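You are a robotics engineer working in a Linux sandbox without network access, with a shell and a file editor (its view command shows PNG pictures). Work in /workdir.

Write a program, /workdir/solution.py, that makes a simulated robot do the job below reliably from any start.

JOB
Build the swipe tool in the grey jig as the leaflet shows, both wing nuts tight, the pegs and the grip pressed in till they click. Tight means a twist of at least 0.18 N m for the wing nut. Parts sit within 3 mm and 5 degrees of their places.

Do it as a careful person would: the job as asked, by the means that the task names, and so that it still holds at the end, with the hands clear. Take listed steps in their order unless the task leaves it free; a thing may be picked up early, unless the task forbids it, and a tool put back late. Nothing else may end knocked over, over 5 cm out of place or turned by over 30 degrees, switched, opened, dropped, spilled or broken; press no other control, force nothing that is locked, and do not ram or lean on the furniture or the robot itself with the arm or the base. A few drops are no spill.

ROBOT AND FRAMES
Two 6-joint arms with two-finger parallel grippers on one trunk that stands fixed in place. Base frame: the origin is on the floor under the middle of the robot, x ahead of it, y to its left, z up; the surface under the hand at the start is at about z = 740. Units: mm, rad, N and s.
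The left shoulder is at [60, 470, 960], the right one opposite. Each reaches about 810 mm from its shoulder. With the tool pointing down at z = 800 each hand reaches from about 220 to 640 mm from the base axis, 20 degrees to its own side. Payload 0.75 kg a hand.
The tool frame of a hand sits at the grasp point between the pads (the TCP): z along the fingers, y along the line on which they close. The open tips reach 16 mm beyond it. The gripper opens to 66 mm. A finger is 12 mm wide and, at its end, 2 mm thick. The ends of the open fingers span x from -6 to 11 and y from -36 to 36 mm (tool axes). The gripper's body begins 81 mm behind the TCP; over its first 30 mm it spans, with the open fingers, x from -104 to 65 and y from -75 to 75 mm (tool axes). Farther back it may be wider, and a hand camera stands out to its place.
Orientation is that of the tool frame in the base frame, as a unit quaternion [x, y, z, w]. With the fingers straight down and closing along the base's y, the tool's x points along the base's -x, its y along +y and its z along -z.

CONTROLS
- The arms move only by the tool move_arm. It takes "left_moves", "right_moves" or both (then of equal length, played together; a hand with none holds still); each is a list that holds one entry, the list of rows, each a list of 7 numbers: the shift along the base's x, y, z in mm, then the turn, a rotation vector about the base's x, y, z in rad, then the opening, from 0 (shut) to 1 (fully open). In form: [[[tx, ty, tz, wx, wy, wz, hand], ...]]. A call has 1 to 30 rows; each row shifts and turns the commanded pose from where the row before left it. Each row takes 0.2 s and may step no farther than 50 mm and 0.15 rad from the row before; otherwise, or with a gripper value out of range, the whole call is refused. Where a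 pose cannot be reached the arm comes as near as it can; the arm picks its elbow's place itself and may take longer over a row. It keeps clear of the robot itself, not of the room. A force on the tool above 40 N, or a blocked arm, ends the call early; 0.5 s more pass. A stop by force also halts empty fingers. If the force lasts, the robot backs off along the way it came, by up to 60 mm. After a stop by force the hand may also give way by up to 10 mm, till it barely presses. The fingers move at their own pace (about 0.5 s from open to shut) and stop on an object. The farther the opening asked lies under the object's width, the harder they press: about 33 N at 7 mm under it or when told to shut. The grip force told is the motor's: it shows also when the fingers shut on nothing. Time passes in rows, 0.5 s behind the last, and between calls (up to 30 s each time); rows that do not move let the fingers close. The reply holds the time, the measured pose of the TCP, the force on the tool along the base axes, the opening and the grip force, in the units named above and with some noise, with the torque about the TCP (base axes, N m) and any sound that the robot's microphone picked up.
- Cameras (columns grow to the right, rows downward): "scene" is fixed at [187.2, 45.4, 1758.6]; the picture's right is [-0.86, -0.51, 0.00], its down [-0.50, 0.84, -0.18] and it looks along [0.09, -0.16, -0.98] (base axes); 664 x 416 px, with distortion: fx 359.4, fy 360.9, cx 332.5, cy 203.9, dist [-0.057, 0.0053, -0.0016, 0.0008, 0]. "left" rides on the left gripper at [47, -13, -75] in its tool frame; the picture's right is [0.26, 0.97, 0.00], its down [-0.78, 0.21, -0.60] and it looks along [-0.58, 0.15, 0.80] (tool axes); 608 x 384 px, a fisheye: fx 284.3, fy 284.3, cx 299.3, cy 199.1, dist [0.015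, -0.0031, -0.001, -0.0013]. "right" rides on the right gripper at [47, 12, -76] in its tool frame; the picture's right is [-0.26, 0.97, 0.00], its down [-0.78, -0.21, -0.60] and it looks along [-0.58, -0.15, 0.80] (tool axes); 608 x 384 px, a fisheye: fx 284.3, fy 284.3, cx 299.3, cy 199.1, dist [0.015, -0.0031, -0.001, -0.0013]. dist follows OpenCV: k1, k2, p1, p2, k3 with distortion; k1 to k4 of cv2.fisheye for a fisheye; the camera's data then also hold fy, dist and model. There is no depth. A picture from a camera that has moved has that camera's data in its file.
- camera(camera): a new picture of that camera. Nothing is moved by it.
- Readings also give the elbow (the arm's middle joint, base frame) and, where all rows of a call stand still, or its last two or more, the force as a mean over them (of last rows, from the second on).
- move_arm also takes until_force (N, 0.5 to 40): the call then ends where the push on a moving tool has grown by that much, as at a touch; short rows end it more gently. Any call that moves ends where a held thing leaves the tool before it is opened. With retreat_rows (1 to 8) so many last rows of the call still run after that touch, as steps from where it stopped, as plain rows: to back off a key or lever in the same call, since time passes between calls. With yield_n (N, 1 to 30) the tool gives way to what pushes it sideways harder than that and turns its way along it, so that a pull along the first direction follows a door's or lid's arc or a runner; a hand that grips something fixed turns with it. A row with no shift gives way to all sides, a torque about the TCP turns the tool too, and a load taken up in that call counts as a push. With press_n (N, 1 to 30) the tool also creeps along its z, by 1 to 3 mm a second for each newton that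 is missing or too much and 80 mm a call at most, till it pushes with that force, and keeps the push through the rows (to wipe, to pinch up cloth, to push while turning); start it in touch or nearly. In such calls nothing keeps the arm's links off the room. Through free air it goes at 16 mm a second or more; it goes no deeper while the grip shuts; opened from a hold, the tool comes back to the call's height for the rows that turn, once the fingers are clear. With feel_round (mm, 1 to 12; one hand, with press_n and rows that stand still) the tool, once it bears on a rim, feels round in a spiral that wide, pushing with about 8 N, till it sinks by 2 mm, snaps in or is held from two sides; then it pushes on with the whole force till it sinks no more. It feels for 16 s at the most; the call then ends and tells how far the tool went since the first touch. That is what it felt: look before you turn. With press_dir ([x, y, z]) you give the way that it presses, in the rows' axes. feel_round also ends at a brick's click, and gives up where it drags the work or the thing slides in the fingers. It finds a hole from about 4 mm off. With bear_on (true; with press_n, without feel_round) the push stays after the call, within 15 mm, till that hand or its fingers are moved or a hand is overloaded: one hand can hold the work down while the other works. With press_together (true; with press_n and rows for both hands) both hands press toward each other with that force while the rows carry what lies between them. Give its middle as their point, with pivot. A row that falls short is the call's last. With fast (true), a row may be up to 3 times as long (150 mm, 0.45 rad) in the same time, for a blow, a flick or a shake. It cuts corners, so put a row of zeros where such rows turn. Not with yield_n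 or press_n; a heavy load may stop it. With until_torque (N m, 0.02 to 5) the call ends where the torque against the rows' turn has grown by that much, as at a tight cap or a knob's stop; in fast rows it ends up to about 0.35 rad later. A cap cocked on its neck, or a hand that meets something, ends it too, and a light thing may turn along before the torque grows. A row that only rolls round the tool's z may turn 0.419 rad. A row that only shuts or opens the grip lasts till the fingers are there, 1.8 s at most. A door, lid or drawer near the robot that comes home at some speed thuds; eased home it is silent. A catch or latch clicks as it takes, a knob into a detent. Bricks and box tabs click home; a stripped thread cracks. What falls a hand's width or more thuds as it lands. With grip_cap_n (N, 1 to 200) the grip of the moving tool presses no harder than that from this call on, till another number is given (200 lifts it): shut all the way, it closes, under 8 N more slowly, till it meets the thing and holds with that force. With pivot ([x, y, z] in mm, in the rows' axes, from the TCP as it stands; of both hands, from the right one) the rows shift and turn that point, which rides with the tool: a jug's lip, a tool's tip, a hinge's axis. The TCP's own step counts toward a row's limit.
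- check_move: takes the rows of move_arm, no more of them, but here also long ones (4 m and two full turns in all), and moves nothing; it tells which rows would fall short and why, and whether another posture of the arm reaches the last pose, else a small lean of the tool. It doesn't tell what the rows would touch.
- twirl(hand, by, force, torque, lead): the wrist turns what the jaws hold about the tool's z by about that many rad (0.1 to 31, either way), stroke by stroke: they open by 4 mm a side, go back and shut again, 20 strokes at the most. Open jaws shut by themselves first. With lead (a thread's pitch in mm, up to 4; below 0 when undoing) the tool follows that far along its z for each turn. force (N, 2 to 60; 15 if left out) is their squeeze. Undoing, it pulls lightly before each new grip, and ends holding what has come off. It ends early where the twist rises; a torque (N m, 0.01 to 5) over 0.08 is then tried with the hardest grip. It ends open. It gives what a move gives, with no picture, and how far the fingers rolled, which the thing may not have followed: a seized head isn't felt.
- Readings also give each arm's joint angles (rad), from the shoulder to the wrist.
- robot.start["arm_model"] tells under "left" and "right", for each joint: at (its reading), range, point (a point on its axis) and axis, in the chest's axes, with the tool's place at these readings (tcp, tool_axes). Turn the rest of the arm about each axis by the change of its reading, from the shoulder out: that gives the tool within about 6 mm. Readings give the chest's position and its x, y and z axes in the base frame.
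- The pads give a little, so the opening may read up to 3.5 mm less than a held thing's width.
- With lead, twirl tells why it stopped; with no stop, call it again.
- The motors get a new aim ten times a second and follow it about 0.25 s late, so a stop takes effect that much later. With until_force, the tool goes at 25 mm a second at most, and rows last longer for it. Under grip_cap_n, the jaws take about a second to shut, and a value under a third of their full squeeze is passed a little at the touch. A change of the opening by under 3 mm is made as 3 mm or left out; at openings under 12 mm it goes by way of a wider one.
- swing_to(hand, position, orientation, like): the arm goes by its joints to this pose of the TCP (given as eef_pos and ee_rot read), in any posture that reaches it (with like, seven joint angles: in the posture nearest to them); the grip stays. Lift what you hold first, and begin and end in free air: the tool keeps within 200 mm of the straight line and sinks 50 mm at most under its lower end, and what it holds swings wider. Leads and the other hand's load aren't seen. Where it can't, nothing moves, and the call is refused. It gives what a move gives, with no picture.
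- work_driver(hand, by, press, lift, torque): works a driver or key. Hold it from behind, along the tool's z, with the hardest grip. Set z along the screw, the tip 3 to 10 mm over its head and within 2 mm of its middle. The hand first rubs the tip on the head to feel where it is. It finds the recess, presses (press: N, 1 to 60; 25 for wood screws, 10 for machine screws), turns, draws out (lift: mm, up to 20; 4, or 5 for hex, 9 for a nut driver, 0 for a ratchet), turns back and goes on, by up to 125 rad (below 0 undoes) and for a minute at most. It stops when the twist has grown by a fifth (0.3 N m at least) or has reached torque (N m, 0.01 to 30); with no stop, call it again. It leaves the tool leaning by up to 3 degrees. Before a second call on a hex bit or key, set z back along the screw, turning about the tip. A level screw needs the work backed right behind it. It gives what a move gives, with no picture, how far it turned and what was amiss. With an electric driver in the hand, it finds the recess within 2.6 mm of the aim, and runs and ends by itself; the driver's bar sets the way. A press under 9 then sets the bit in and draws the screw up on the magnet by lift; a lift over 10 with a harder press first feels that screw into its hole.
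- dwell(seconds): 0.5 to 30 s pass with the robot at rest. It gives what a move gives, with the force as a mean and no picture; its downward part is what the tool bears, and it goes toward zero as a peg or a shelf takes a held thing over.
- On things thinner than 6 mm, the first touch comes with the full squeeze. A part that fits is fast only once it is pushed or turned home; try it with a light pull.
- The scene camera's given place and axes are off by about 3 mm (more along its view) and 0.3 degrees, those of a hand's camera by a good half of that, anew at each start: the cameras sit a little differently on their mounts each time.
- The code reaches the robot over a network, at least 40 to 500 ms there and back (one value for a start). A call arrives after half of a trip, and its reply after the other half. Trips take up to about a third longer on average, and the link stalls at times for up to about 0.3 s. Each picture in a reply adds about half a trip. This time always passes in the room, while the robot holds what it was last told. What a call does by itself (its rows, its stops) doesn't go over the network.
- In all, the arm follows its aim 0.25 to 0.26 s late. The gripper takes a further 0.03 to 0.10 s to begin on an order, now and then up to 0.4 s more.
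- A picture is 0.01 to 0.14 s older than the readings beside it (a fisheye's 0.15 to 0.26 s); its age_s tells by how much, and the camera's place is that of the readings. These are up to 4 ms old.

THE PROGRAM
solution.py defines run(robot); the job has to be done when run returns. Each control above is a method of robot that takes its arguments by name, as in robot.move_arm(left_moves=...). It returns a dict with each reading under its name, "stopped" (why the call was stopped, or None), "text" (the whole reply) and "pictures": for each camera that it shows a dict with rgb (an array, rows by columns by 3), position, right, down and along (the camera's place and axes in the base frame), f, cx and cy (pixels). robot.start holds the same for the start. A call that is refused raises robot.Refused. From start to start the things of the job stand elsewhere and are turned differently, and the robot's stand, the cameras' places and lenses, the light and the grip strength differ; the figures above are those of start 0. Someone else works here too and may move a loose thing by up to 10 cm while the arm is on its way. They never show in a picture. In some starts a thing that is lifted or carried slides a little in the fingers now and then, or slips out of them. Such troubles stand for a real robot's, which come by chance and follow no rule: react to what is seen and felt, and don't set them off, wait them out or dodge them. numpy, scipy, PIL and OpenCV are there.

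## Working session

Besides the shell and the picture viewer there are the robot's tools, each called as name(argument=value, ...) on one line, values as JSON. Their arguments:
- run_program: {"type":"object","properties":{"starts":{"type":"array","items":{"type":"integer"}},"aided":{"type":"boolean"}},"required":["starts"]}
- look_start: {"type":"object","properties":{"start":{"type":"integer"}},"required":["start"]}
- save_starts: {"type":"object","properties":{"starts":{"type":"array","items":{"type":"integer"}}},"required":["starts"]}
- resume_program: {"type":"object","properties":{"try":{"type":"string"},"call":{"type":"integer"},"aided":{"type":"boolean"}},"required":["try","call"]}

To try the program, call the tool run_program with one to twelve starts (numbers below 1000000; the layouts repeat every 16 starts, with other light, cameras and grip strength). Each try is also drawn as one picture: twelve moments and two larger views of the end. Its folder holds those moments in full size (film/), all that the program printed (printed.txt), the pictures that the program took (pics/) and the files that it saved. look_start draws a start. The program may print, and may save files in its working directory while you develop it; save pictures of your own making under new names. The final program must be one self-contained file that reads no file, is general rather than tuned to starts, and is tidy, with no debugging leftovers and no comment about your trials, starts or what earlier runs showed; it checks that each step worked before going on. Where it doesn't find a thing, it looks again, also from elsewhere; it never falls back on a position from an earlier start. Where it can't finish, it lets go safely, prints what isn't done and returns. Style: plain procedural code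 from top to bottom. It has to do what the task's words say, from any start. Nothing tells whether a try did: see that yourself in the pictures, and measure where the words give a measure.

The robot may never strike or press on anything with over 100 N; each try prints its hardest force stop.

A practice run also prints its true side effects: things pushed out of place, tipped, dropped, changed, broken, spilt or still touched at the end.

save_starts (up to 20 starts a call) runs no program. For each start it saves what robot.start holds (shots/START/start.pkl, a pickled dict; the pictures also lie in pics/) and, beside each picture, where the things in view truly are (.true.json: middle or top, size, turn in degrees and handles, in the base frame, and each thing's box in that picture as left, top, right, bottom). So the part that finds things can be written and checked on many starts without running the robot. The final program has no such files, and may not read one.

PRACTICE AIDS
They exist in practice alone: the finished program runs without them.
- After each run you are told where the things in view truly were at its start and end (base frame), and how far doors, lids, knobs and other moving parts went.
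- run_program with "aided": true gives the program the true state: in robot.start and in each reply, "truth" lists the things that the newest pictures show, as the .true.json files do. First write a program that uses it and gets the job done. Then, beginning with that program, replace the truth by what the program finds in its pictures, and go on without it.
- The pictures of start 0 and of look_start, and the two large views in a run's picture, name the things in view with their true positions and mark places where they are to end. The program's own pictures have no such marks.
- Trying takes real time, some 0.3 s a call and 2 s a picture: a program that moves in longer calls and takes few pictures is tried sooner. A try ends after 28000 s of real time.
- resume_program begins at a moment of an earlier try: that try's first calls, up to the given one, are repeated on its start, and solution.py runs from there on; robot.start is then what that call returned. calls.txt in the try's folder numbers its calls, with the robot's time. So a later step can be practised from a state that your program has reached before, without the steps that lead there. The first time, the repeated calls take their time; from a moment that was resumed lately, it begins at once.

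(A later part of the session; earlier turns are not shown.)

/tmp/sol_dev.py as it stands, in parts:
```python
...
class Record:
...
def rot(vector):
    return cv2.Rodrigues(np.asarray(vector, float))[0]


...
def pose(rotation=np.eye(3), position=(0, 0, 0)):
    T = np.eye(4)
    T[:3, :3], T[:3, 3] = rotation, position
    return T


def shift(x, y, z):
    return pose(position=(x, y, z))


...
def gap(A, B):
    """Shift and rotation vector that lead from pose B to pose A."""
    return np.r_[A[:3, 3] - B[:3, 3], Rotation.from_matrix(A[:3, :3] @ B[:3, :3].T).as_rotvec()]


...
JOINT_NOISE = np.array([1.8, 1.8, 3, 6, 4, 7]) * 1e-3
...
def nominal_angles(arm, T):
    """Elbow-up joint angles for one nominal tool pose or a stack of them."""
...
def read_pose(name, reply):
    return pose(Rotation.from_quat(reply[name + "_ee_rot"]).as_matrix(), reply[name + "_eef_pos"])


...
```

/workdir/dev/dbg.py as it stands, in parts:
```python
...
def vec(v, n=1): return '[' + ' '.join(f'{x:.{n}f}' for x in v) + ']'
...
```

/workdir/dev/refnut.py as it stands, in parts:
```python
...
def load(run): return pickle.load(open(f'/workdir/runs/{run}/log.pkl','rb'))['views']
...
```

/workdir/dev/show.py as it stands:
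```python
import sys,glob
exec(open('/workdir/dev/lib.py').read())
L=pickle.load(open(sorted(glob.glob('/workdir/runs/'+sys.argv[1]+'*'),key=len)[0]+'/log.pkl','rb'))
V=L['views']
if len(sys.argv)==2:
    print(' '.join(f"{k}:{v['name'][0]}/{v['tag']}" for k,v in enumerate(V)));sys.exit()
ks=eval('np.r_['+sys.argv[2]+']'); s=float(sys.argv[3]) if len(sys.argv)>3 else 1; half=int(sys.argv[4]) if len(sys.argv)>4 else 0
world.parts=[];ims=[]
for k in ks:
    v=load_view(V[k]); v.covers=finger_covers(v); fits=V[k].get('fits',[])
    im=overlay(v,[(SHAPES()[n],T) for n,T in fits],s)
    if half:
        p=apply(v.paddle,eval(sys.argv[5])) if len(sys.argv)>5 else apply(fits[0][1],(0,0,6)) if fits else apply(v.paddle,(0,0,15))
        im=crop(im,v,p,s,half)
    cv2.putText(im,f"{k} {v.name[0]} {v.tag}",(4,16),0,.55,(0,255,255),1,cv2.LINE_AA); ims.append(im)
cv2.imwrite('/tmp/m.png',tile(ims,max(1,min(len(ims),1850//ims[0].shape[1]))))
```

```bash
cd /workdir/dev; cat lib.py; cat > /tmp/a.py <<'E'
exec(open('/workdir/dev/lib.py').read())
L=pickle.load(open('/workdir/runs/032_start41/log.pkl','rb'))
tr=L['trace']
arm=Record(**L['arms'][1])
def show(a,b):
    for k in range(a,b):
        t=tr[k]; r=t['reply']; n=t['arm']
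        qc=nominal_angles(arm,t['command'])
        print(k,len(t['rows']),'pos',vec(r[n+'_eef_pos']),'q',vec(t['reading'],4),'cmd-q',vec(1e3*(qc-t['reading']),0),'F',vec(r[n+'_wrist_force'],0),r[n+'_width'],(r['stopped'] or '')[:9])
    print()
for v in (29,34,40):
    c=L['views'][v]['call']; show(c-(16 if v<40 else 26),c)
print([ (k,t['reply']['stopped']) for k,t in enumerate(tr) if t['reply']['stopped']])
E
python3 /tmp/a.py; sed -n 260,290p /workdir/runs/032_start41/debug.txt | cut -c1-200; grep -n -i "stop" /workdir/runs/029_start41/debug.txt /workdir/runs/029_start41/calls.txt | head
```

```text
import sys,os;sys.path.insert(0,'/workdir/dev')
import build
_s=build.source(); open('/tmp/sol_dev.py','w').write(_s)
exec(compile(_s,'/tmp/sol_dev.py','exec'))
131 5 pos [489.8 -64.8 820.4] q [0.7545 1.1445 0.6526 0.0062 1.2457 -1.1595] cmd-q [-1 -49 13 -3 -6 7] F [19 18 -4] 20.7 
132 8 pos [494.2 -64.7 821.0] q [0.7507 1.1375 0.6659 0.0026 1.2161 -1.1539] cmd-q [1 -12 5 6 -1 -3] F [2 1 4] 20.7 
133 8 pos [491.5 -65.2 812.7] q [0.7502 1.1521 0.6647 0.0122 1.2190 -1.1585] cmd-q [3 -15 4 1 -3 -4] F [-4 -4 3] 20.7 
134 4 pos [491.2 -65.2 800.1] q [0.7502 1.1741 0.6643 0.0132 1.2036 -1.1606] cmd-q [2 -15 1 0 -6 -3] F [-10 -10 3] 20.7 
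135 5 pos [491.8 -64.3 799.8] q [0.7501 1.1756 0.6627 0.0150 1.1993 -0.7546] cmd-q [2 -16 3 -2 -2 10] F [-1 -1 2] 20.7 
136 5 pos [493.4 -64.5 799.4] q [0.7500 1.1794 0.6566 0.0086 1.1995 -0.3315] cmd-q [2 -20 9 5 -2 6] F [-1 -2 2] 21.1 
137 5 pos [494.4 -65.2 799.3] q [0.7492 1.1796 0.6568 0.0048 1.1979 0.0928] cmd-q [3 -20 9 9 -1 0] F [3 2 2] 21.1 
138 5 pos [493.5 -66.3 799.0] q [0.7480 1.1809 0.6545 0.0076 1.2070 0.5069] cmd-q [4 -22 11 6 -10 5] F [-1 -2 3] 21.4 
139 5 pos [491.8 -65.9 797.7] q [0.7513 1.1817 0.6572 0.0049 1.2075 0.9302] cmd-q [0 -23 8 9 -11 1] F [-13 -13 1] 20.7 
140 5 pos [491.3 -64.4 797.3] q [0.7525 1.1863 0.6494 0.0087 1.2113 1.3433] cmd-q [-1 -27 16 5 -14 6] F [5 4 3] 21.4 
141 5 pos [490.4 -63.2 797.0] q [0.7539 1.1871 0.6490 0.0123 1.2105 1.7643] cmd-q [-2 -28 17 1 -14 4] F [-10 -8 0] 21.4 
142 5 pos [488.8 -59.7 798.4] q [0.7592 1.1855 0.6477 0.0149 1.2073 2.1823] cmd-q [-7 -27 18 -2 -10 5] F [-10 -7 -0] 21.1 
143 5 pos [489.7 -58.0 799.8] q [0.7600 1.1860 0.6424 0.0156 1.2050 2.5902] cmd-q [-8 -27 23 -2 -8 16] F [-2 -1 -0] 21.4 
144 4 pos [491.1 -59.1 799.9] q [0.7572 1.1868 0.6404 0.0153 1.2058 2.7486] cmd-q [-5 -28 25 -2 -9 15] F [-3 -3 0] 21.4 
145 3 pos [491.3 -61.5 798.5] q [0.7542 1.1885 0.6415 0.0147 1.2106 2.5062] cmd-q [-2 -29 24 -1 -14 -5] F [2 2 0] 20.7 
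146 3 pos [491.5 -62.8 826.8] q [0.7530 1.1510 0.6181 0.0124 1.2735 2.5108] cmd-q [3 -47 9 -1 -12 4] F [20 17 -4] 20.7 

176 8 pos [491.1 -65.9 812.6] q [0.7494 1.1479 0.6732 0.0134 1.2143 -1.5980] cmd-q [2 -18 9 -1 -3 -4] F [-8 -7 2] 21.1 
177 8 pos [492.3 -66.8 813.1] q [0.7497 1.1428 0.6819 0.0047 1.2047 -1.5970] cmd-q [2 -12 -1 5 5 -4] F [5 4 3] 21.1 
178 4 pos [492.0 -66.6 798.6] q [0.7498 1.1691 0.6797 0.0060 1.1879 -1.5981] cmd-q [2 -13 -5 3 2 -3] F [-12 -10 3] 21.1 
179 5 pos [491.9 -65.4 798.2] q [0.7508 1.1715 0.6765 0.0081 1.1866 -1.1930] cmd-q [1 -16 -2 1 4 10] F [2 2 2] 21.1 
180 5 pos [491.9 -64.4 798.3] q [0.7529 1.1737 0.6718 0.0054 1.1880 -0.7729] cmd-q [-1 -18 3 4 2 9] F [-9 -10 1] 21.1 
181 5 pos [492.0 -64.9 798.6] q [0.7526 1.1771 0.6637 0.0037 1.1980 -0.3507] cmd-q [-1 -21 11 6 -8 6] F [-12 -11 1] 21.1 
182 5 pos [493.7 -65.5 798.7] q [0.7507 1.1766 0.6648 0.0013 1.1928 0.0700] cmd-q [1 -21 10 8 -3 4] F [-7 -8 2] 21.1 
183 5 pos [493.7 -66.9 797.5] q [0.7497 1.1831 0.6553 -0.0009 1.2055 0.4888] cmd-q [2 -27 20 10 -15 4] F [-5 -6 2] 21.4 
184 5 pos [492.3 -65.8 797.4] q [0.7509 1.1830 0.6557 0.0048 1.2064 0.9017] cmd-q [1 -27 20 5 -16 10] F [-0 0 2] 21.4 
185 5 pos [491.2 -64.8 797.2] q [0.7530 1.1827 0.6570 0.0061 1.2054 1.3236] cmd-q [-1 -27 18 3 -15 7] F [-8 -8 2] 21.4 
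186 5 pos [489.5 -62.8 797.4] q [0.7562 1.1879 0.6458 0.0099 1.2161 1.7422] cmd-q [-4 -32 29 -1 -26 7] F [2 2 2] 21.1 
187 5 pos [489.4 -60.0 797.0] q [0.7591 1.1884 0.6469 0.0121 1.2049 2.1574] cmd-q [-7 -33 28 -3 -15 11] F [11 11 3] 21.4 
188 5 pos [490.6 -58.8 797.2] q [0.7582 1.1885 0.6465 0.0150 1.1968 2.5628] cmd-q [-6 -33 29 -6 -7 24] F [16 16 -0] 21.4 
189 4 pos [491.5 -59.5 797.7] q [0.7576 1.1868 0.6483 0.0108 1.1948 2.7432] cmd-q [-6 -31 27 -1 -5 19] F [12 12 0] 21.4 
190 3 pos [490.5 -62.7 797.6] q [0.7548 1.1867 0.6479 0.0111 1.2103 2.4994] cmd-q [-3 -31 27 -2 -20 1] F [-8 -7 1] 21.1 
191 3 pos [490.9 -61.5 824.6] q [0.7557 1.1649 0.5979 0.0111 1.2880 2.5011] cmd-q [1 -67 39 -1 -30 1] F [11 9 -5] 21.1 

275 5 pos [494.1 -67.0 793.7] q [0.7523 1.1868 0.6614 -0.0111 1.1928 0.3115] cmd-q [2 -22 9 12 -6 -4] F [-5 -4 1] 21.1 
276 5 pos [492.7 -66.1 793.7] q [0.7543 1.1900 0.6546 -0.0086 1.2017 0.7209] cmd-q [-0 -25 16 9 -15 5] F [-10 -10 3] 21.4 
277 5 pos [491.8 -65.1 793.4] q [0.7550 1.1947 0.6460 -0.0037 1.2098 1.1407] cmd-q [-1 -30 24 4 -23 4] F [-15 -14 2] 21.4 
278 5 pos [490.7 -63.8 793.5] q [0.7576 1.1977 0.6396 -0.0029 1.2157 1.5585] cmd-q [-3 -33 30 4 -29 5] F [-10 -8 2] 21.4 
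279 5 pos [489.5 -61.9 793.3] q [0.7596 1.1974 0.6411 0.0025 1.2117 1.9782] cmd-q [-5 -32 29 -2 -25 5] F [-14 -10 1] 21.1 
280 5 pos [489.6 -59.8 795.2] q [0.7610 1.1979 0.6337 0.0060 1.2139 2.3866] cmd-q [-7 -33 36 -5 -27 15] F [-7 -6 1] 21.4 
281 5 pos [491.7 -58.8 795.4] q [0.7594 1.1981 0.6335 0.0071 1.2029 2.7461] cmd-q [-5 -33 36 -6 -16 22] F [14 14 2] 21.4 
282 3 pos [491.3 -61.5 793.5] q [0.7568 1.1981 0.6394 0.0065 1.2055 2.5027] cmd-q [-2 -33 30 -6 -18 4] F [13 13 2] 21.1 
283 3 pos [487.8 -59.2 816.2] q [0.7620 1.1820 0.5925 0.0113 1.2863 2.5058] cmd-q [3 -64 26 -6 -24 7] F [2 1 -6] 21.1 
284 30 pos [494.8 -58.3 857.8] q [0.7590 1.0788 0.6584 -0.0011 1.2373 -0.5538] cmd-q [-7 27 19 8 -7 -777] F [8 9 -3] 21.1 
285 10 pos [490.9 -64.6 829.9] q [0.7525 1.1102 0.6890 0.0093 1.2155 -1.3371] cmd-q [-1 -4 -12 -2 15 6] F [-2 -2 3] 21.1 
286 8 pos [491.6 -61.5 816.7] q [0.7538 1.1412 0.6738 0.0147 1.2014 -1.3286] cmd-q [3 -10 -9 -1 16 -2] F [4 4 4] 21.1 
287 8 pos [492.7 -65.4 813.0] q [0.7515 1.1474 0.6733 0.0029 1.2068 -1.3328] cmd-q [2 -7 -8 4 14 -3] F [2 1 3] 21.1 
288 5 pos [490.9 -65.8 793.2] q [0.7520 1.1840 0.6684 0.0063 1.1929 -1.3362] cmd-q [0 -12 -10 1 4 -1] F [-13 -13 3] 21.1 
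289 5 pos [491.8 -65.3 793.0] q [0.7521 1.1857 0.6658 0.0048 1.1900 -0.9223] cmd-q [0 -14 -8 2 7 4] F [-14 -13 1] 21.1 
290 5 pos [492.8 -64.3 794.0] q [0.7533 1.1866 0.6609 0.0010 1.1891 -0.5036] cmd-q [-1 -15 -3 6 8 4] F [-1 -2 3] 21.1 
291 5 pos [493.5 -65.3 794.1] q [0.7532 1.1862 0.6614 -0.0051 1.1897 -0.0784] cmd-q [-1 -15 -3 12 7 -2] F [-6 -7 2] 21.1 
292 5 pos [494.3 -66.7 793.9] q [0.7501 1.1905 0.6531 -0.0036 1.1995 0.3380] cmd-q [2 -19 5 11 -3 1] F [-10 -10 1] 21.1 
293 5 pos [493.0 -66.1 793.6] q [0.7531 1.1930 0.6489 -0.0059 1.2061 0.7569] cmd-q [-1 -21 9 13 -9 1] F [-10 -9 3] 21.4 
294 5 pos [491.8 -65.1 793.3] q [0.7541 1.2001 0.6353 -0.0010 1.2202 1.1696] cmd-q [-2 -29 23 8 -23 7] F [-6 -4 2] 21.4 
295 5 pos [490.6 -64.0 793.6] q [0.7560 1.2035 0.6272 0.0018 1.2291 1.5923] cmd-q [-3 -32 31 5 -32 3] F [-16 -14 2] 21.4 
296 5 pos [489.1 -61.1 793.7] q [0.7593 1.2058 0.6225 0.0081 1.2292 2.0078] cmd-q [-7 -34 36 -1 -32 6] F [-4 -3 2] 21.1 
297 5 pos [489.3 -58.4 794.9] q [0.7616 1.2064 0.6178 0.0104 1.2251 2.4242] cmd-q [-9 -35 40 -3 -28 9] F [-2 -1 1] 21.4 
298 5 pos [491.2 -57.8 795.5] q [0.7588 1.2068 0.6154 0.0148 1.2191 2.7461] cmd-q [-6 -35 43 -8 -22 18] F [11 11 2] 21.4 
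299 3 pos [491.0 -60.8 793.8] q [0.7564 1.2071 0.6200 0.0113 1.2236 2.5011] cmd-q [-4 -36 38 -4 -27 2] F [8 9 1] 21.1 
300 3 pos [488.6 -58.3 818.9] q [0.7614 1.1950 0.5573 0.0137 1.3163 2.5077] cmd-q [3 -67 33 -3 -28 5] F [4 3 -7] 21.1 

[(483, 'stopped in row 3 (right hand): the held thing left the tool; the commanded pose is now the measured one'), (593, 'stopped in row 3 (right hand): the held thing left the tool; the commanded pose is now the measured one'), (652, 'stopped in row 3 (right hand): the held thing left the tool; the commanded pose is now the measured one'), (715, 'stopped in row 3 (right hand): the held thing left the tool; the commanded pose is now the measured one'), (761, 'stopped in row 3 (right hand): the held thing left the tool; the commanded pose is now the measured one'), (840, 'stopped in row 3 (right hand): the held thing left the tool; the commanded pose is now the measured one')]
      nut match 0.20 z 10.5 turned 25-21 cal true[0 0 0] tilt 0
        0.08 [0.10 -0.31 0.06] [-6 -6 2] [-1.7 -0.1 -3.0] 20.7 P[428.0, -24.0, 768.0] -90.0 0 [-116.0, 82.0]
        -0.08 [0.33 -0.15 -0.06] [-12 -11 1] [-2.9 -1.6 -5.4] 20.7 P[428.0, -24.0, 768.0] -90.0 0 [-116.0, 82.0]
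        0.01 [-0.06 0.04 0.01] [-4 -5 1] [-2.8 -1.1 -5.4] 20.7 P[428.0, -24.0, 768.0] -90.0 0 [-116.0, 82.0]
        -0.00 [-0.19 0.22 0.00] [4 3 2] [-2.5 -0.8 -5.6] 20.7 P[428.0, -24.0, 768.0] -90.0 0 [-116.0, 82.0]
        -0.03 [0.29 -0.18 -0.02] [-10 -10 -0] [-2.5 -1.2 -6.1] 20.7 P[428.0, -24.0, 768.0] -90.0 0 [-116.0, 82.0]
        -0.01 [-0.11 0.27 0.00] [6 5 1] [-2.9 -1.0 -6.2] 20.7 P[428.0, -24.0, 768.0] -90.0 0 [-116.0, 82.0]
        -0.03 [0.04 0.12 -0.02] [3 2 1] [-2.4 -1.1 -6.2] 20.7 P[428.0, -24.0, 768.0] -90.0 0 [-116.0, 82.0]
        -0.06 [0.26 -0.15 -0.04] [-13 -14 0] [-3.2 -1.4 -6.2] 21.1 P[428.0, -24.0, 768.0] -90.0 0 [-120.0, 82.0]
        0.10 [0.10 -0.01 0.11] [-1 -1 2] [-3.6 -1.7 -6.3] 21.4 P[428.0, -24.0, 769.0] -90.0 0 [-120.0, 82.0]
        0.22 [0.12 -0.08 0.23] [-4 -4 2] [-4.3 -1.3 -6.3] 22.4 P[428.0, -24.0, 769.0] -90.0 0 [-121.0, 82.0]
        0.27 [0.17 -0.16 0.28] [-5 -5 4] [-5.0 -1.2 -6.6] 23.1 P[428.0, -24.0, 769.0] -90.0 0 [-122.0, 82.0]
        0.34 [0.11 -0.20 0.34] [-7 -8 4] [-6.6 -0.8 -6.6] 23.8 P[428.0, -24.0, 769.0] -90.0 1 [-122.0, 82.0]
        0.16 [0.14 -0.24 0.16] [-18 -17 3] [-8.3 -0.5 -6.5] 22.4 P[428.0, -24.0, 771.0] -90.0 1 [-122.0, 82.0]
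        0.13 [0.20 -0.24 0.14] [-20 -18 3] [-9.4 0.3 -6.8] 22.1 P[428.0, -24.0, 771.0] -90.0 1 [-122.0, 82.0]
        0.09 [-0.22 0.23 0.08] [-12 -11 5] [-8.9 1.3 -5.3] 21.1 P[429.0, -24.0, 775.0] -90.0 5 [-122.0, 82.0]
        0.04 [-0.24 0.16 0.02] [-15 -12 3] [-9.2 3.1 -5.2] 19.7 P[429.0, -25.0, 776.0] -90.0 5 [-122.0, 82.0]
        0.07 [0.07 -0.13 0.07] [-14 -12 1] [-8.1 4.9 -4.2] 20.1 P[430.0, -25.0, 779.0] -90.0 8 [-121.0, 82.0]
        0.12 [0.03 -0.05 0.12] [-8 -6 2] [-8.8 6.5 -4.0] 20.1 P[430.0, -25.0, 779.0] -90.0 8 [-121.0, 82.0]
        0.01 [0.17 -0.03 0.03] [-15 -12 1] [-9.2 6.8 -3.7] 20.1 P[430.0, -25.0, 779.0] -90.0 8 [-121.0, 82.0]
#1216 v82   stroke r lean 8 q2 0.60 idle 40 span 110/110 w 20.1 off [-9.1 6.2 -3.7] tq 8 -8 1 -0 -3 -1 -3 -6 10 22 27 34 16 13 9 4 7 12 1
      nut match 0.24 z 11.4 turned 70-65 cal true[0 -0 -0] tilt 0
#1228 v83   stroke r lean 24 q2 1.03 idle 23 span 36/293 w 22.1 off [-3.4 -1.1 -5.1] tq -10 6 31
/workdir/runs/029_start41/debug.txt:133:Trying again: stopped in row 3 (right hand): the held thing left the tool.
/workdir/runs/029_start41/debug.txt:239:Trying again: stopped in row 4 (right hand): the held thing left the tool.
```

```bash
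cd /workdir/dev; cat > /tmp/a.py <<'E'
exec(open('/workdir/dev/lib.py').read())
L=pickle.load(open('/workdir/runs/032_start41/log.pkl','rb'))
tr=L['trace']
arm=Record(**L['arms'][1])
def show(a,b):
    for k in range(a,b):
        t=tr[k]; r=t['reply']; n=t['arm']
        R=read_pose(n,r); C=t['command']
        g=gap(C,R)
        print(k,len(t['rows']),'joints',vec(r[n+'_joint angles'],3),'q',vec(t['reading'],3),'cmd-read',vec(g[:3]),vec(1e3*g[3:],0),'own',vec(1e3*R[:3,:3].T@g[3:],0),'F',vec(r[n+'_wrist_force'],0))
    print()
for v in (29,34,40):
    c=L['views'][v]['call']; show(c-(16 if v<40 else 26),c)
print(tr[140]['rows'])
print(tr[140]['reply']['text'])
E
python3 /tmp/a.py
```

```text
131 5 joints [0.754 0.949 0.000 0.846 0.005 1.246 -1.161] q [0.755 1.144 0.653 0.006 1.246 -1.159] cmd-read [3.5 2.0 24.8] [27 -31 -7] own [39 -14 6] F [19 18 -4]
132 8 joints [0.750 0.944 0.000 0.857 0.003 1.220 -1.154] q [0.751 1.137 0.666 0.003 1.216 -1.154] cmd-read [-0.8 1.7 5.5] [10 -2 3] own [5 -9 -2] F [2 1 4]
133 8 joints [0.749 0.956 0.000 0.859 0.012 1.220 -1.161] q [0.750 1.152 0.665 0.012 1.219 -1.159] cmd-read [0.1 2.4 7.7] [10 -10 6] own [12 -7 -6] F [-4 -4 3]
134 4 joints [0.750 0.979 0.000 0.859 0.012 1.206 -1.162] q [0.750 1.174 0.664 0.013 1.204 -1.161] cmd-read [1.8 2.9 8.6] [14 -15 4] own [18 -8 -4] F [-10 -10 3]
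135 5 joints [0.750 0.981 0.000 0.859 0.014 1.199 -0.756] q [0.750 1.176 0.663 0.015 1.199 -0.755] cmd-read [1.2 2.0 8.9] [10 -12 -8] own [12 -11 8] F [-1 -1 2]
136 5 joints [0.749 0.984 0.000 0.852 0.009 1.201 -0.333] q [0.750 1.179 0.657 0.009 1.200 -0.331] cmd-read [-0.4 2.2 9.3] [13 -6 -5] own [-0 -15 6] F [-1 -2 2]
137 5 joints [0.749 0.984 0.000 0.850 0.007 1.199 0.091] q [0.749 1.180 0.657 0.005 1.198 0.093] cmd-read [-1.4 2.9 9.4] [15 -3 -0] own [-9 -12 1] F [3 2 2]
138 5 joints [0.747 0.988 0.000 0.846 0.007 1.210 0.506] q [0.748 1.181 0.655 0.008 1.207 0.507] cmd-read [-0.5 4.0 9.7] [19 -11 -3] own [-15 -15 3] F [-1 -2 3]
139 5 joints [0.749 0.988 0.000 0.850 0.007 1.210 0.927] q [0.751 1.182 0.657 0.005 1.207 0.930] cmd-read [1.2 3.6 11.0] [23 -12 -2] own [-25 -8 3] F [-13 -13 1]
140 5 joints [0.752 0.990 0.000 0.845 0.010 1.211 1.340] q [0.752 1.186 0.649 0.009 1.211 1.343] cmd-read [1.7 2.1 11.4] [21 -15 -8] own [-26 -1 9] F [5 4 3]
141 5 joints [0.754 0.991 0.000 0.846 0.012 1.210 1.763] q [0.754 1.187 0.649 0.012 1.210 1.764] cmd-read [2.6 0.9 11.7] [18 -17 -7] own [-24 6 7] F [-10 -8 0]
142 5 joints [0.759 0.991 0.000 0.841 0.016 1.208 2.180] q [0.759 1.186 0.648 0.015 1.207 2.182] cmd-read [4.2 -2.6 10.3] [12 -14 -12] own [-17 9 12] F [-10 -7 -0]
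143 5 joints [0.759 0.991 0.000 0.838 0.016 1.204 2.588] q [0.760 1.186 0.642 0.016 1.205 2.590] cmd-read [3.3 -4.3 8.9] [8 -9 -24] own [-9 9 23] F [-2 -1 -0]
144 4 joints [0.756 0.991 0.000 0.836 0.016 1.206 2.747] q [0.757 1.187 0.640 0.015 1.206 2.749] cmd-read [1.9 -3.2 8.8] [7 -8 -20] own [-7 10 19] F [-3 -3 0]
145 3 joints [0.754 0.991 0.000 0.841 0.016 1.208 2.503] q [0.754 1.188 0.641 0.015 1.211 2.506] cmd-read [1.7 -0.8 10.2] [11 -15 2] own [-13 14 -3] F [2 2 0]
146 3 joints [0.752 0.955 0.000 0.815 0.012 1.272 2.510] q [0.753 1.151 0.618 0.012 1.274 2.511] cmd-read [3.1 4.9 25.1] [33 -36 -1] own [-30 39 1] F [20 17 -4]

176 8 joints [0.749 0.953 0.000 0.867 0.012 1.215 -1.600] q [0.749 1.148 0.673 0.013 1.214 -1.598] cmd-read [-0.3 1.3 7.7] [7 -9 6] own [12 1 -6] F [-8 -7 2]
177 8 joints [0.749 0.948 0.000 0.876 0.003 1.206 -1.599] q [0.750 1.143 0.682 0.005 1.205 -1.597] cmd-read [-0.7 2.3 7.6] [8 -3 5] own [8 -4 -5] F [5 4 3]
178 4 joints [0.750 0.974 0.000 0.874 0.003 1.189 -1.599] q [0.750 1.169 0.680 0.006 1.188 -1.598] cmd-read [0.9 3.3 9.2] [13 -9 4] own [15 -3 -4] F [-12 -10 3]
179 5 joints [0.750 0.977 0.000 0.869 0.009 1.189 -1.194] q [0.751 1.171 0.677 0.008 1.187 -1.193] cmd-read [1.0 2.1 9.6] [11 -8 -10] own [12 -6 10] F [2 2 2]
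180 5 joints [0.752 0.977 0.000 0.867 0.005 1.189 -0.775] q [0.753 1.174 0.672 0.005 1.188 -0.773] cmd-read [1.0 1.1 9.5] [12 -6 -11] own [6 -11 12] F [-9 -10 1]
181 5 joints [0.752 0.981 0.000 0.860 0.003 1.197 -0.354] q [0.753 1.177 0.664 0.004 1.198 -0.351] cmd-read [0.9 1.6 9.2] [16 -9 -8] own [1 -18 9] F [-12 -11 1]
182 5 joints [0.750 0.983 0.000 0.857 0.002 1.196 0.066] q [0.751 1.177 0.665 0.001 1.193 0.070] cmd-read [-0.8 2.2 9.1] [15 -4 -5] own [-9 -12 6] F [-7 -8 2]
183 5 joints [0.749 0.988 0.000 0.852 0.000 1.206 0.487] q [0.750 1.183 0.655 -0.001 1.205 0.489] cmd-read [-0.8 3.6 10.3] [23 -10 -5] own [-19 -15 6] F [-5 -6 2]
184 5 joints [0.750 0.988 0.000 0.852 0.005 1.208 0.902] q [0.751 1.183 0.656 0.005 1.206 0.902] cmd-read [0.6 2.5 10.4] [20 -14 -10] own [-22 -11 11] F [-0 0 2]
185 5 joints [0.752 0.988 0.000 0.850 0.007 1.208 1.323] q [0.753 1.183 0.657 0.006 1.205 1.324] cmd-read [1.7 1.5 10.6] [19 -15 -9] own [-24 -3 9] F [-8 -8 2]
186 5 joints [0.756 0.993 0.000 0.841 0.010 1.216 1.740] q [0.756 1.188 0.646 0.010 1.216 1.742] cmd-read [3.4 -0.5 10.4] [20 -21 -11] own [-28 4 11] F [2 2 2]
187 5 joints [0.757 0.993 0.000 0.843 0.014 1.204 2.155] q [0.759 1.188 0.647 0.012 1.205 2.157] cmd-read [3.5 -3.3 10.8] [12 -15 -17] own [-18 8 17] F [11 11 3]
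188 5 joints [0.757 0.991 0.000 0.843 0.014 1.196 2.564] q [0.758 1.189 0.646 0.015 1.197 2.563] cmd-read [2.3 -4.5 10.6] [5 -9 -29] own [-11 6 28] F [16 16 -0]
189 4 joints [0.756 0.991 0.000 0.843 0.012 1.196 2.742] q [0.758 1.187 0.648 0.011 1.195 2.743] cmd-read [1.4 -3.8 10.1] [6 -6 -24] own [-5 7 24] F [12 12 0]
190 3 joints [0.754 0.991 0.000 0.841 0.012 1.211 2.498] q [0.755 1.187 0.648 0.011 1.210 2.499] cmd-read [2.4 -0.6 10.2] [15 -18 -3] own [-16 18 3] F [-8 -7 1]
191 3 joints [0.754 0.969 0.000 0.792 0.014 1.288 2.498] q [0.756 1.165 0.598 0.011 1.288 2.501] cmd-read [2.7 3.4 28.2] [39 -43 -0] own [-35 46 -1] F [11 9 -5]

275 5 joints [0.752 0.991 0.000 0.855 -0.010 1.196 0.311] q [0.752 1.187 0.661 -0.011 1.193 0.312] cmd-read [-0.6 4.0 10.4] [21 -6 3] own [-17 -15 -2] F [-5 -4 1]
276 5 joints [0.754 0.995 0.000 0.850 -0.007 1.203 0.719] q [0.754 1.190 0.655 -0.009 1.202 0.721] cmd-read [0.8 3.1 10.4] [24 -11 -8] own [-23 -13 9] F [-10 -10 3]
277 5 joints [0.756 1.000 0.000 0.838 -0.005 1.213 1.140] q [0.755 1.195 0.646 -0.004 1.210 1.141] cmd-read [1.7 2.1 10.7] [23 -18 -6] own [-28 -8 7] F [-15 -14 2]
278 5 joints [0.756 1.002 0.000 0.834 -0.002 1.216 1.557] q [0.758 1.198 0.640 -0.003 1.216 1.559] cmd-read [2.8 0.8 10.6] [24 -20 -10] own [-31 3 10] F [-10 -8 2]
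279 5 joints [0.759 1.004 0.000 0.834 0.003 1.213 1.977] q [0.760 1.197 0.641 0.002 1.212 1.978] cmd-read [4.0 -1.1 10.8] [19 -21 -10] own [-27 9 9] F [-14 -10 1]
280 5 joints [0.761 1.004 0.000 0.827 0.005 1.215 2.386] q [0.761 1.198 0.634 0.006 1.214 2.387] cmd-read [3.9 -3.2 8.9] [14 -19 -21] own [-20 13 20] F [-7 -6 1]
281 5 joints [0.759 1.004 0.000 0.827 0.007 1.204 2.745] q [0.759 1.198 0.634 0.007 1.203 2.746] cmd-read [1.8 -4.2 8.7] [6 -12 -26] own [-11 9 25] F [14 14 2]
282 3 joints [0.756 1.002 0.000 0.834 0.007 1.206 2.501] q [0.757 1.198 0.639 0.007 1.205 2.503] cmd-read [2.2 -1.5 10.6] [11 -19 -5] own [-17 13 4] F [13 13 2]
283 3 joints [0.761 0.988 0.000 0.785 0.010 1.286 2.505] q [0.762 1.182 0.592 0.011 1.286 2.506] cmd-read [4.2 4.9 30.6] [39 -48 -3] own [-41 47 2] F [2 1 -6]
284 30 joints [0.757 0.885 0.000 0.852 0.000 1.239 -0.557] q [0.759 1.079 0.658 -0.001 1.237 -0.554] cmd-read [-2.9 -6.4 -22.2] [-101 -47 760] own [-37 18 -767] F [8 9 -3]
285 10 joints [0.752 0.916 0.000 0.880 0.009 1.220 -1.339] q [0.753 1.110 0.689 0.009 1.216 -1.337] cmd-read [1.0 -0.1 5.7] [-0 -1 -6] own [1 2 6] F [-2 -2 3]
286 8 joints [0.754 0.948 0.000 0.866 0.014 1.203 -1.330] q [0.754 1.141 0.674 0.015 1.201 -1.329] cmd-read [-0.4 1.3 8.2] [1 -3 5] own [3 0 -5] F [4 4 4]
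287 8 joints [0.750 0.951 0.000 0.869 0.002 1.208 -1.332] q [0.751 1.147 0.673 0.003 1.207 -1.333] cmd-read [-1.0 1.7 6.2] [3 2 4] own [-0 -4 -4] F [2 1 3]
288 5 joints [0.752 0.986 0.000 0.867 0.005 1.190 -1.337] q [0.752 1.184 0.668 0.006 1.193 -1.336] cmd-read [2.7 3.1 10.4] [13 -13 1] own [18 -5 -1] F [-13 -13 3]
289 5 joints [0.752 0.991 0.000 0.859 0.005 1.194 -0.925] q [0.752 1.186 0.666 0.005 1.190 -0.922] cmd-read [1.8 2.6 10.6] [12 -9 -4] own [11 -11 5] F [-14 -13 1]
290 5 joints [0.752 0.991 0.000 0.855 0.002 1.190 -0.506] q [0.753 1.187 0.661 0.001 1.189 -0.504] cmd-read [0.8 1.6 9.6] [12 -3 -7] own [-0 -12 7] F [-1 -2 3]
291 5 joints [0.752 0.993 0.000 0.852 -0.003 1.194 -0.079] q [0.753 1.186 0.661 -0.005 1.190 -0.078] cmd-read [0.1 2.6 9.5] [16 0 -2] own [-10 -12 3] F [-6 -7 2]
292 5 joints [0.750 0.995 0.000 0.848 -0.003 1.201 0.337] q [0.750 1.191 0.653 -0.004 1.200 0.338] cmd-read [-0.7 4.0 9.7] [19 -5 -1] own [-15 -12 2] F [-10 -10 1]
293 5 joints [0.752 0.998 0.000 0.843 -0.003 1.208 0.752] q [0.753 1.193 0.649 -0.006 1.206 0.757] cmd-read [0.6 3.4 10.0] [24 -7 -4] own [-24 -7 6] F [-10 -9 3]
294 5 joints [0.754 1.004 0.000 0.831 -0.002 1.220 1.169] q [0.754 1.200 0.635 -0.001 1.220 1.170] cmd-read [1.8 2.4 10.3] [26 -15 -10] own [-30 -4 11] F [-6 -4 2]
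295 5 joints [0.756 1.007 0.000 0.822 0.002 1.229 1.593] q [0.756 1.204 0.627 0.002 1.229 1.592] cmd-read [3.0 1.3 10.0] [27 -21 -8] own [-33 5 8] F [-16 -14 2]
296 5 joints [0.759 1.011 0.000 0.817 0.007 1.229 2.007] q [0.759 1.206 0.622 0.008 1.229 2.008] cmd-read [4.5 -1.6 9.9] [21 -23 -13] own [-29 12 13] F [-4 -3 2]
297 5 joints [0.761 1.011 0.000 0.813 0.012 1.225 2.423] q [0.762 1.206 0.618 0.010 1.225 2.424] cmd-read [4.3 -4.3 8.7] [14 -18 -17] own [-18 15 17] F [-2 -1 1]
298 5 joints [0.759 1.011 0.000 0.812 0.014 1.216 2.745] q [0.759 1.207 0.615 0.015 1.219 2.746] cmd-read [2.4 -4.9 8.1] [6 -14 -23] own [-13 11 22] F [11 11 2]
299 3 joints [0.756 1.011 0.000 0.817 0.014 1.222 2.499] q [0.756 1.207 0.620 0.011 1.224 2.501] cmd-read [2.6 -1.9 9.8] [14 -20 -5] own [-18 17 4] F [8 9 1]
300 3 joints [0.761 0.998 0.000 0.754 0.012 1.316 2.505] q [0.761 1.195 0.557 0.014 1.316 2.508] cmd-read [3.5 4.9 30.4] [41 -47 -2] own [-39 49 1] F [4 3 -7]

[[0.0, 0.0, 0.0, 0.011, 0.0127, -0.1386, 0.3181818181818182], [0.0, 0.0, 0.0, 0.011, 0.0127, -0.1386, 0.3181818181818182], [0.0, 0.0, 0.0, 0.011, 0.0127, -0.1386, 0.3181818181818182], [0.0, 0.0, 0.0, 0.0, -0.0001, -0.0, 0.3181818181818182], [0.0, 0.0, 0.0, 0.0, 0.0, -0.0, 0.3181818181818182]]
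time_s: 1057.5
left_eef_pos: [326.2, 445.3, 979.7]
left_ee_rot: [0.016, 1.0, -0.008, 0.006]
left_wrist_force: [0.2, -0.2, -0.2]
left_torque: [0.02, 0.04, 0.0]
left_width: 41.5
left_grip_force: 0.1
left_joint angles: [0.082, -0.271, 0.0, 2.129, 0.016, 1.271, 0.045]
left_elbow: [37.1, 471.8, 1265.0]
right_eef_pos: [491.3, -64.4, 797.3]
right_ee_rot: [0.292, 0.955, 0.043, 0.02]
right_wrist_force: [5.2, 4.5, 2.7]
right_torque: [-0.22, 0.18, 0.03]
right_width: 21.4
right_grip_force: 1.5
right_joint angles: [0.752, 0.99, 0.0, 0.845, 0.01, 1.211, 1.34]
right_elbow: [267.0, -276.0, 1074.8]
right joints allow a turn about the tool's z of: [1.571, -4.363]
chest position: [0.1, -0.2, 960.0]
chest axes: [[1.0, 0.0, 0.0], [0.0, 1.0, 0.0], [0.0, 0.0, 1.0]]
```

```bash
cd /workdir/dev; ls -la /workdir/runs/02[6-9]*/log.pkl /workdir/runs/03*/log.pkl; cat > /tmp/a.py <<'E'
exec(open('/workdir/dev/lib.py').read())
import glob
from scipy.optimize import least_squares
for f in sorted(glob.glob('/workdir/runs/029*/log.pkl'))+sorted(glob.glob('/workdir/runs/026_start1[68]/log.pkl')):
    L=pickle.load(open(f,'rb')); tr=L['trace']
    for a in L['arms']:
        arm=Record(**a); T=[t for t in tr if t['arm']==arm.name]
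        stop=[k for k,t in enumerate(T) if t['reply']['stopped']]
        T=T[:stop[0]] if stop else T
        T=[t for t in T if t['reading'][2]>0.7 and abs(t['aim']-t['reading']).max()<0.06]
        if len(T)<15: continue
        C=np.array([t['command'] for t in T]); q=np.array([t['reading'] for t in T]); w=np.array([t['way'] for t in T])
        s1=np.sin(q[:,1]); s2=np.sin(q[:,1]+q[:,2])
        def res(x):
            D=shift(*x[:3])@C@pose(rot(x[3:6]*1e-3))
            r=1e3*(nominal_angles(arm,D)-q)-w*x[6:12]
            r[:,1]-=x[12]*s1+x[13]*s2; r[:,2]-=x[14]*s2
            return (r/(1e3*JOINT_NOISE)).ravel()
        s=least_squares(res,np.zeros(15),loss='soft_l1')
        print(f[14:25],arm.name[0],len(T),'off',vec(s.x[:3]),'delta',vec(s.x[3:6]),'play',vec(s.x[6:12]),'grav',vec(s.x[12:]),'rms',vec(np.std(res(s.x).reshape(-1,6),0)*1e3*JOINT_NOISE))
E
python3 /tmp/a.py; ls /workdir/shots | head -30
```

```text
-rw-r--r-- 1 agent agent 18805448 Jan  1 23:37 /workdir/runs/026_start16/log.pkl
-rw-r--r-- 1 agent agent 19857367 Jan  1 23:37 /workdir/runs/026_start17/log.pkl
-rw-r--r-- 1 agent agent 22158851 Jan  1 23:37 /workdir/runs/026_start18/log.pkl
-rw-r--r-- 1 agent agent 22856641 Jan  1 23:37 /workdir/runs/026_start20/log.pkl
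-rw-r--r-- 1 agent agent 22292165 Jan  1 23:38 /workdir/runs/026_start21/log.pkl
-rw-r--r-- 1 agent agent 21846449 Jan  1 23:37 /workdir/runs/026_start22/log.pkl
-rw-r--r-- 1 agent agent 21314277 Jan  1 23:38 /workdir/runs/026_start23/log.pkl
-rw-r--r-- 1 agent agent 21187667 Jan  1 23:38 /workdir/runs/026_start24/log.pkl
-rw-r--r-- 1 agent agent 22596217 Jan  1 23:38 /workdir/runs/026_start25/log.pkl
-rw-r--r-- 1 agent agent 19254291 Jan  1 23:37 /workdir/runs/026_start26/log.pkl
-rw-r--r-- 1 agent agent 19958262 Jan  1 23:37 /workdir/runs/026_start27/log.pkl
-rw-r--r-- 1 agent agent 20341646 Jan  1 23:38 /workdir/runs/026_start28/log.pkl
-rw-r--r-- 1 agent agent 67791166 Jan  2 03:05 /workdir/runs/027_start0/log.pkl
-rw-r--r-- 1 agent agent 44547352 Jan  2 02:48 /workdir/runs/027_start3/log.pkl
-rw-r--r-- 1 agent agent    27985 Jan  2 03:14 /workdir/runs/028_start3/log.pkl
-rw-r--r-- 1 agent agent 89509597 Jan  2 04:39 /workdir/runs/029_start41/log.pkl
-rw-r--r-- 1 agent agent   494716 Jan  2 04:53 /workdir/runs/030_start41/log.pkl
-rw-r--r-- 1 agent agent   493469 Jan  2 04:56 /workdir/runs/031_start41/log.pkl
-rw-r--r-- 1 agent agent 30929286 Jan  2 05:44 /workdir/runs/032_start41/log.pkl
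029_start41 l 104 off [0.7 -1.2 0.4] delta [2.6 1.2 2.9] play [1.4 13.6 6.2 2.1 2.1 1.6] grav [-23.7 -2.6 -8.7] rms [2.7 6.7 5.4 5.0 4.8 5.1]
029_start41 r 198 off [1.4 1.5 -0.4] delta [0.6 -1.0 -2.1] play [2.2 15.4 5.9 2.7 2.4 1.8] grav [-22.7 -2.4 -9.5] rms [2.0 4.0 5.1 3.3 4.5 4.7]
026_start16 l 28 off [0.6 -1.4 -0.1] delta [1.7 -3.0 0.1] play [2.2 14.1 8.4 3.4 3.6 2.6] grav [-21.8 -4.0 -8.0] rms [2.0 2.5 3.4 3.4 4.1 4.8]
026_start16 r 37 off [1.8 1.1 -0.8] delta [1.0 0.2 0.0] play [1.8 11.6 6.3 1.3 2.7 1.9] grav [-16.9 -8.0 -9.1] rms [1.8 2.9 3.1 7.0 3.6 8.3]
026_start18 l 18 off [1.0 -1.9 0.6] delta [4.6 -2.1 -3.3] play [0.8 14.9 6.8 3.2 2.5 0.9] grav [-25.1 0.7 -12.6] rms [2.3 2.1 4.8 2.2 4.7 3.8]
026_start18 r 26 off [1.0 0.9 -0.4] delta [0.3 -0.0 0.8] play [2.1 14.1 5.5 1.0 3.1 2.8] grav [-23.6 -6.7 -5.9] rms [2.0 6.0 3.9 3.5 4.4 4.4]
0
1
10
11
12
13
14
15
2
3
4
5
6
7
8
9
```

```bash
cd /workdir/runs/032_start41; wc -l calls.txt; sed -n '1,3p;270,275p;418,436p' calls.txt | cut -c1-200; cat /workdir/dev/exp/touch.py; cd /workdir/dev; python3 show.py 032_start41 "29,33,46,61,69,37" 3 300
```

```text
1236 calls.txt
1 3.6 s move_arm
2 6.1 s move_arm
3 6.2 s camera
270 721.2 s camera
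271 728.4 s move_arm
272 728.7 s camera
273 732.9 s move_arm
274 733.0 s camera
275 734.6 s move_arm
418 1010.9 s move_arm
419 1012.0 s move_arm
420 1013.0 s move_arm
421 1013.2 s camera
422 1014.5 s move_arm
423 1016.4 s move_arm
424 1017.9 s move_arm
425 1020.2 s move_arm
426 1025.7 s move_arm
427 1025.8 s camera
428 1029.8 s move_arm
429 1029.9 s camera
430 1036.3 s move_arm
431 1036.5 s camera
432 1039.9 s move_arm
433 1041.6 s move_arm
434 1043.9 s move_arm
435 1046.1 s move_arm
436 1047.6 s move_arm
@guarded
def run(robot):
    begin(robot)
    try:
        if not RESUME:
            world.tag = 'cal'
            for arm in world.arms: calibrate_arm(arm)
            pin_jig(); world.tag = 'survey'; take_stock(); checkpoint('stock')
        arm = world.arms[1]; point = apply(jig_pose(), (-100, -70, PLATE_TOP)); close_ups(arm, point, 150, (0,))
        for width in (30,):
            for heading, lean in ((0, 0), (0, 30), (0, -30), (180, 30), (0, 15), (0, 0)):
                set_fingers(arm, width)
                T = reaching(point, outward(arm, point) + heading, lean, 0)
                if ease(arm, raised(T, 3)[None], width, obstacles())[0] < 0: print('skip', heading, lean); continue
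                travel(arm, raised(T, 30)); look(arm); land(arm, raised(T, 6), tolerance=1); look(arm)
                zs = []
                for k in range(11):
                    sink(arm, 1); zs.append(min(apply(F, FINGER_POINTS[:6])[:, 2].min() for F in finger_poses(tool(arm), arm.width)) - point[2])
                print('touch', heading, lean, vec(zs)); back_out(arm)
        if not any(p.seat for p in world.parts): persist(clear_the_way)
        for k, seat in enumerate(SEATS):
            if not any(p.seat is seat for p in world.parts):
                persist(fill, seat); checkpoint(f's{k}')
        say('built', world.reply['time_s'], 'calls', world.robot.calls, 'views', len(VIEWS), 'cpu', round(time.process_time()))
    except (Failed, robot.Refused) as trouble:
        say('GIVEN UP', world.tag, trouble)
    recover()
    for arm in world.arms: park(arm)
```

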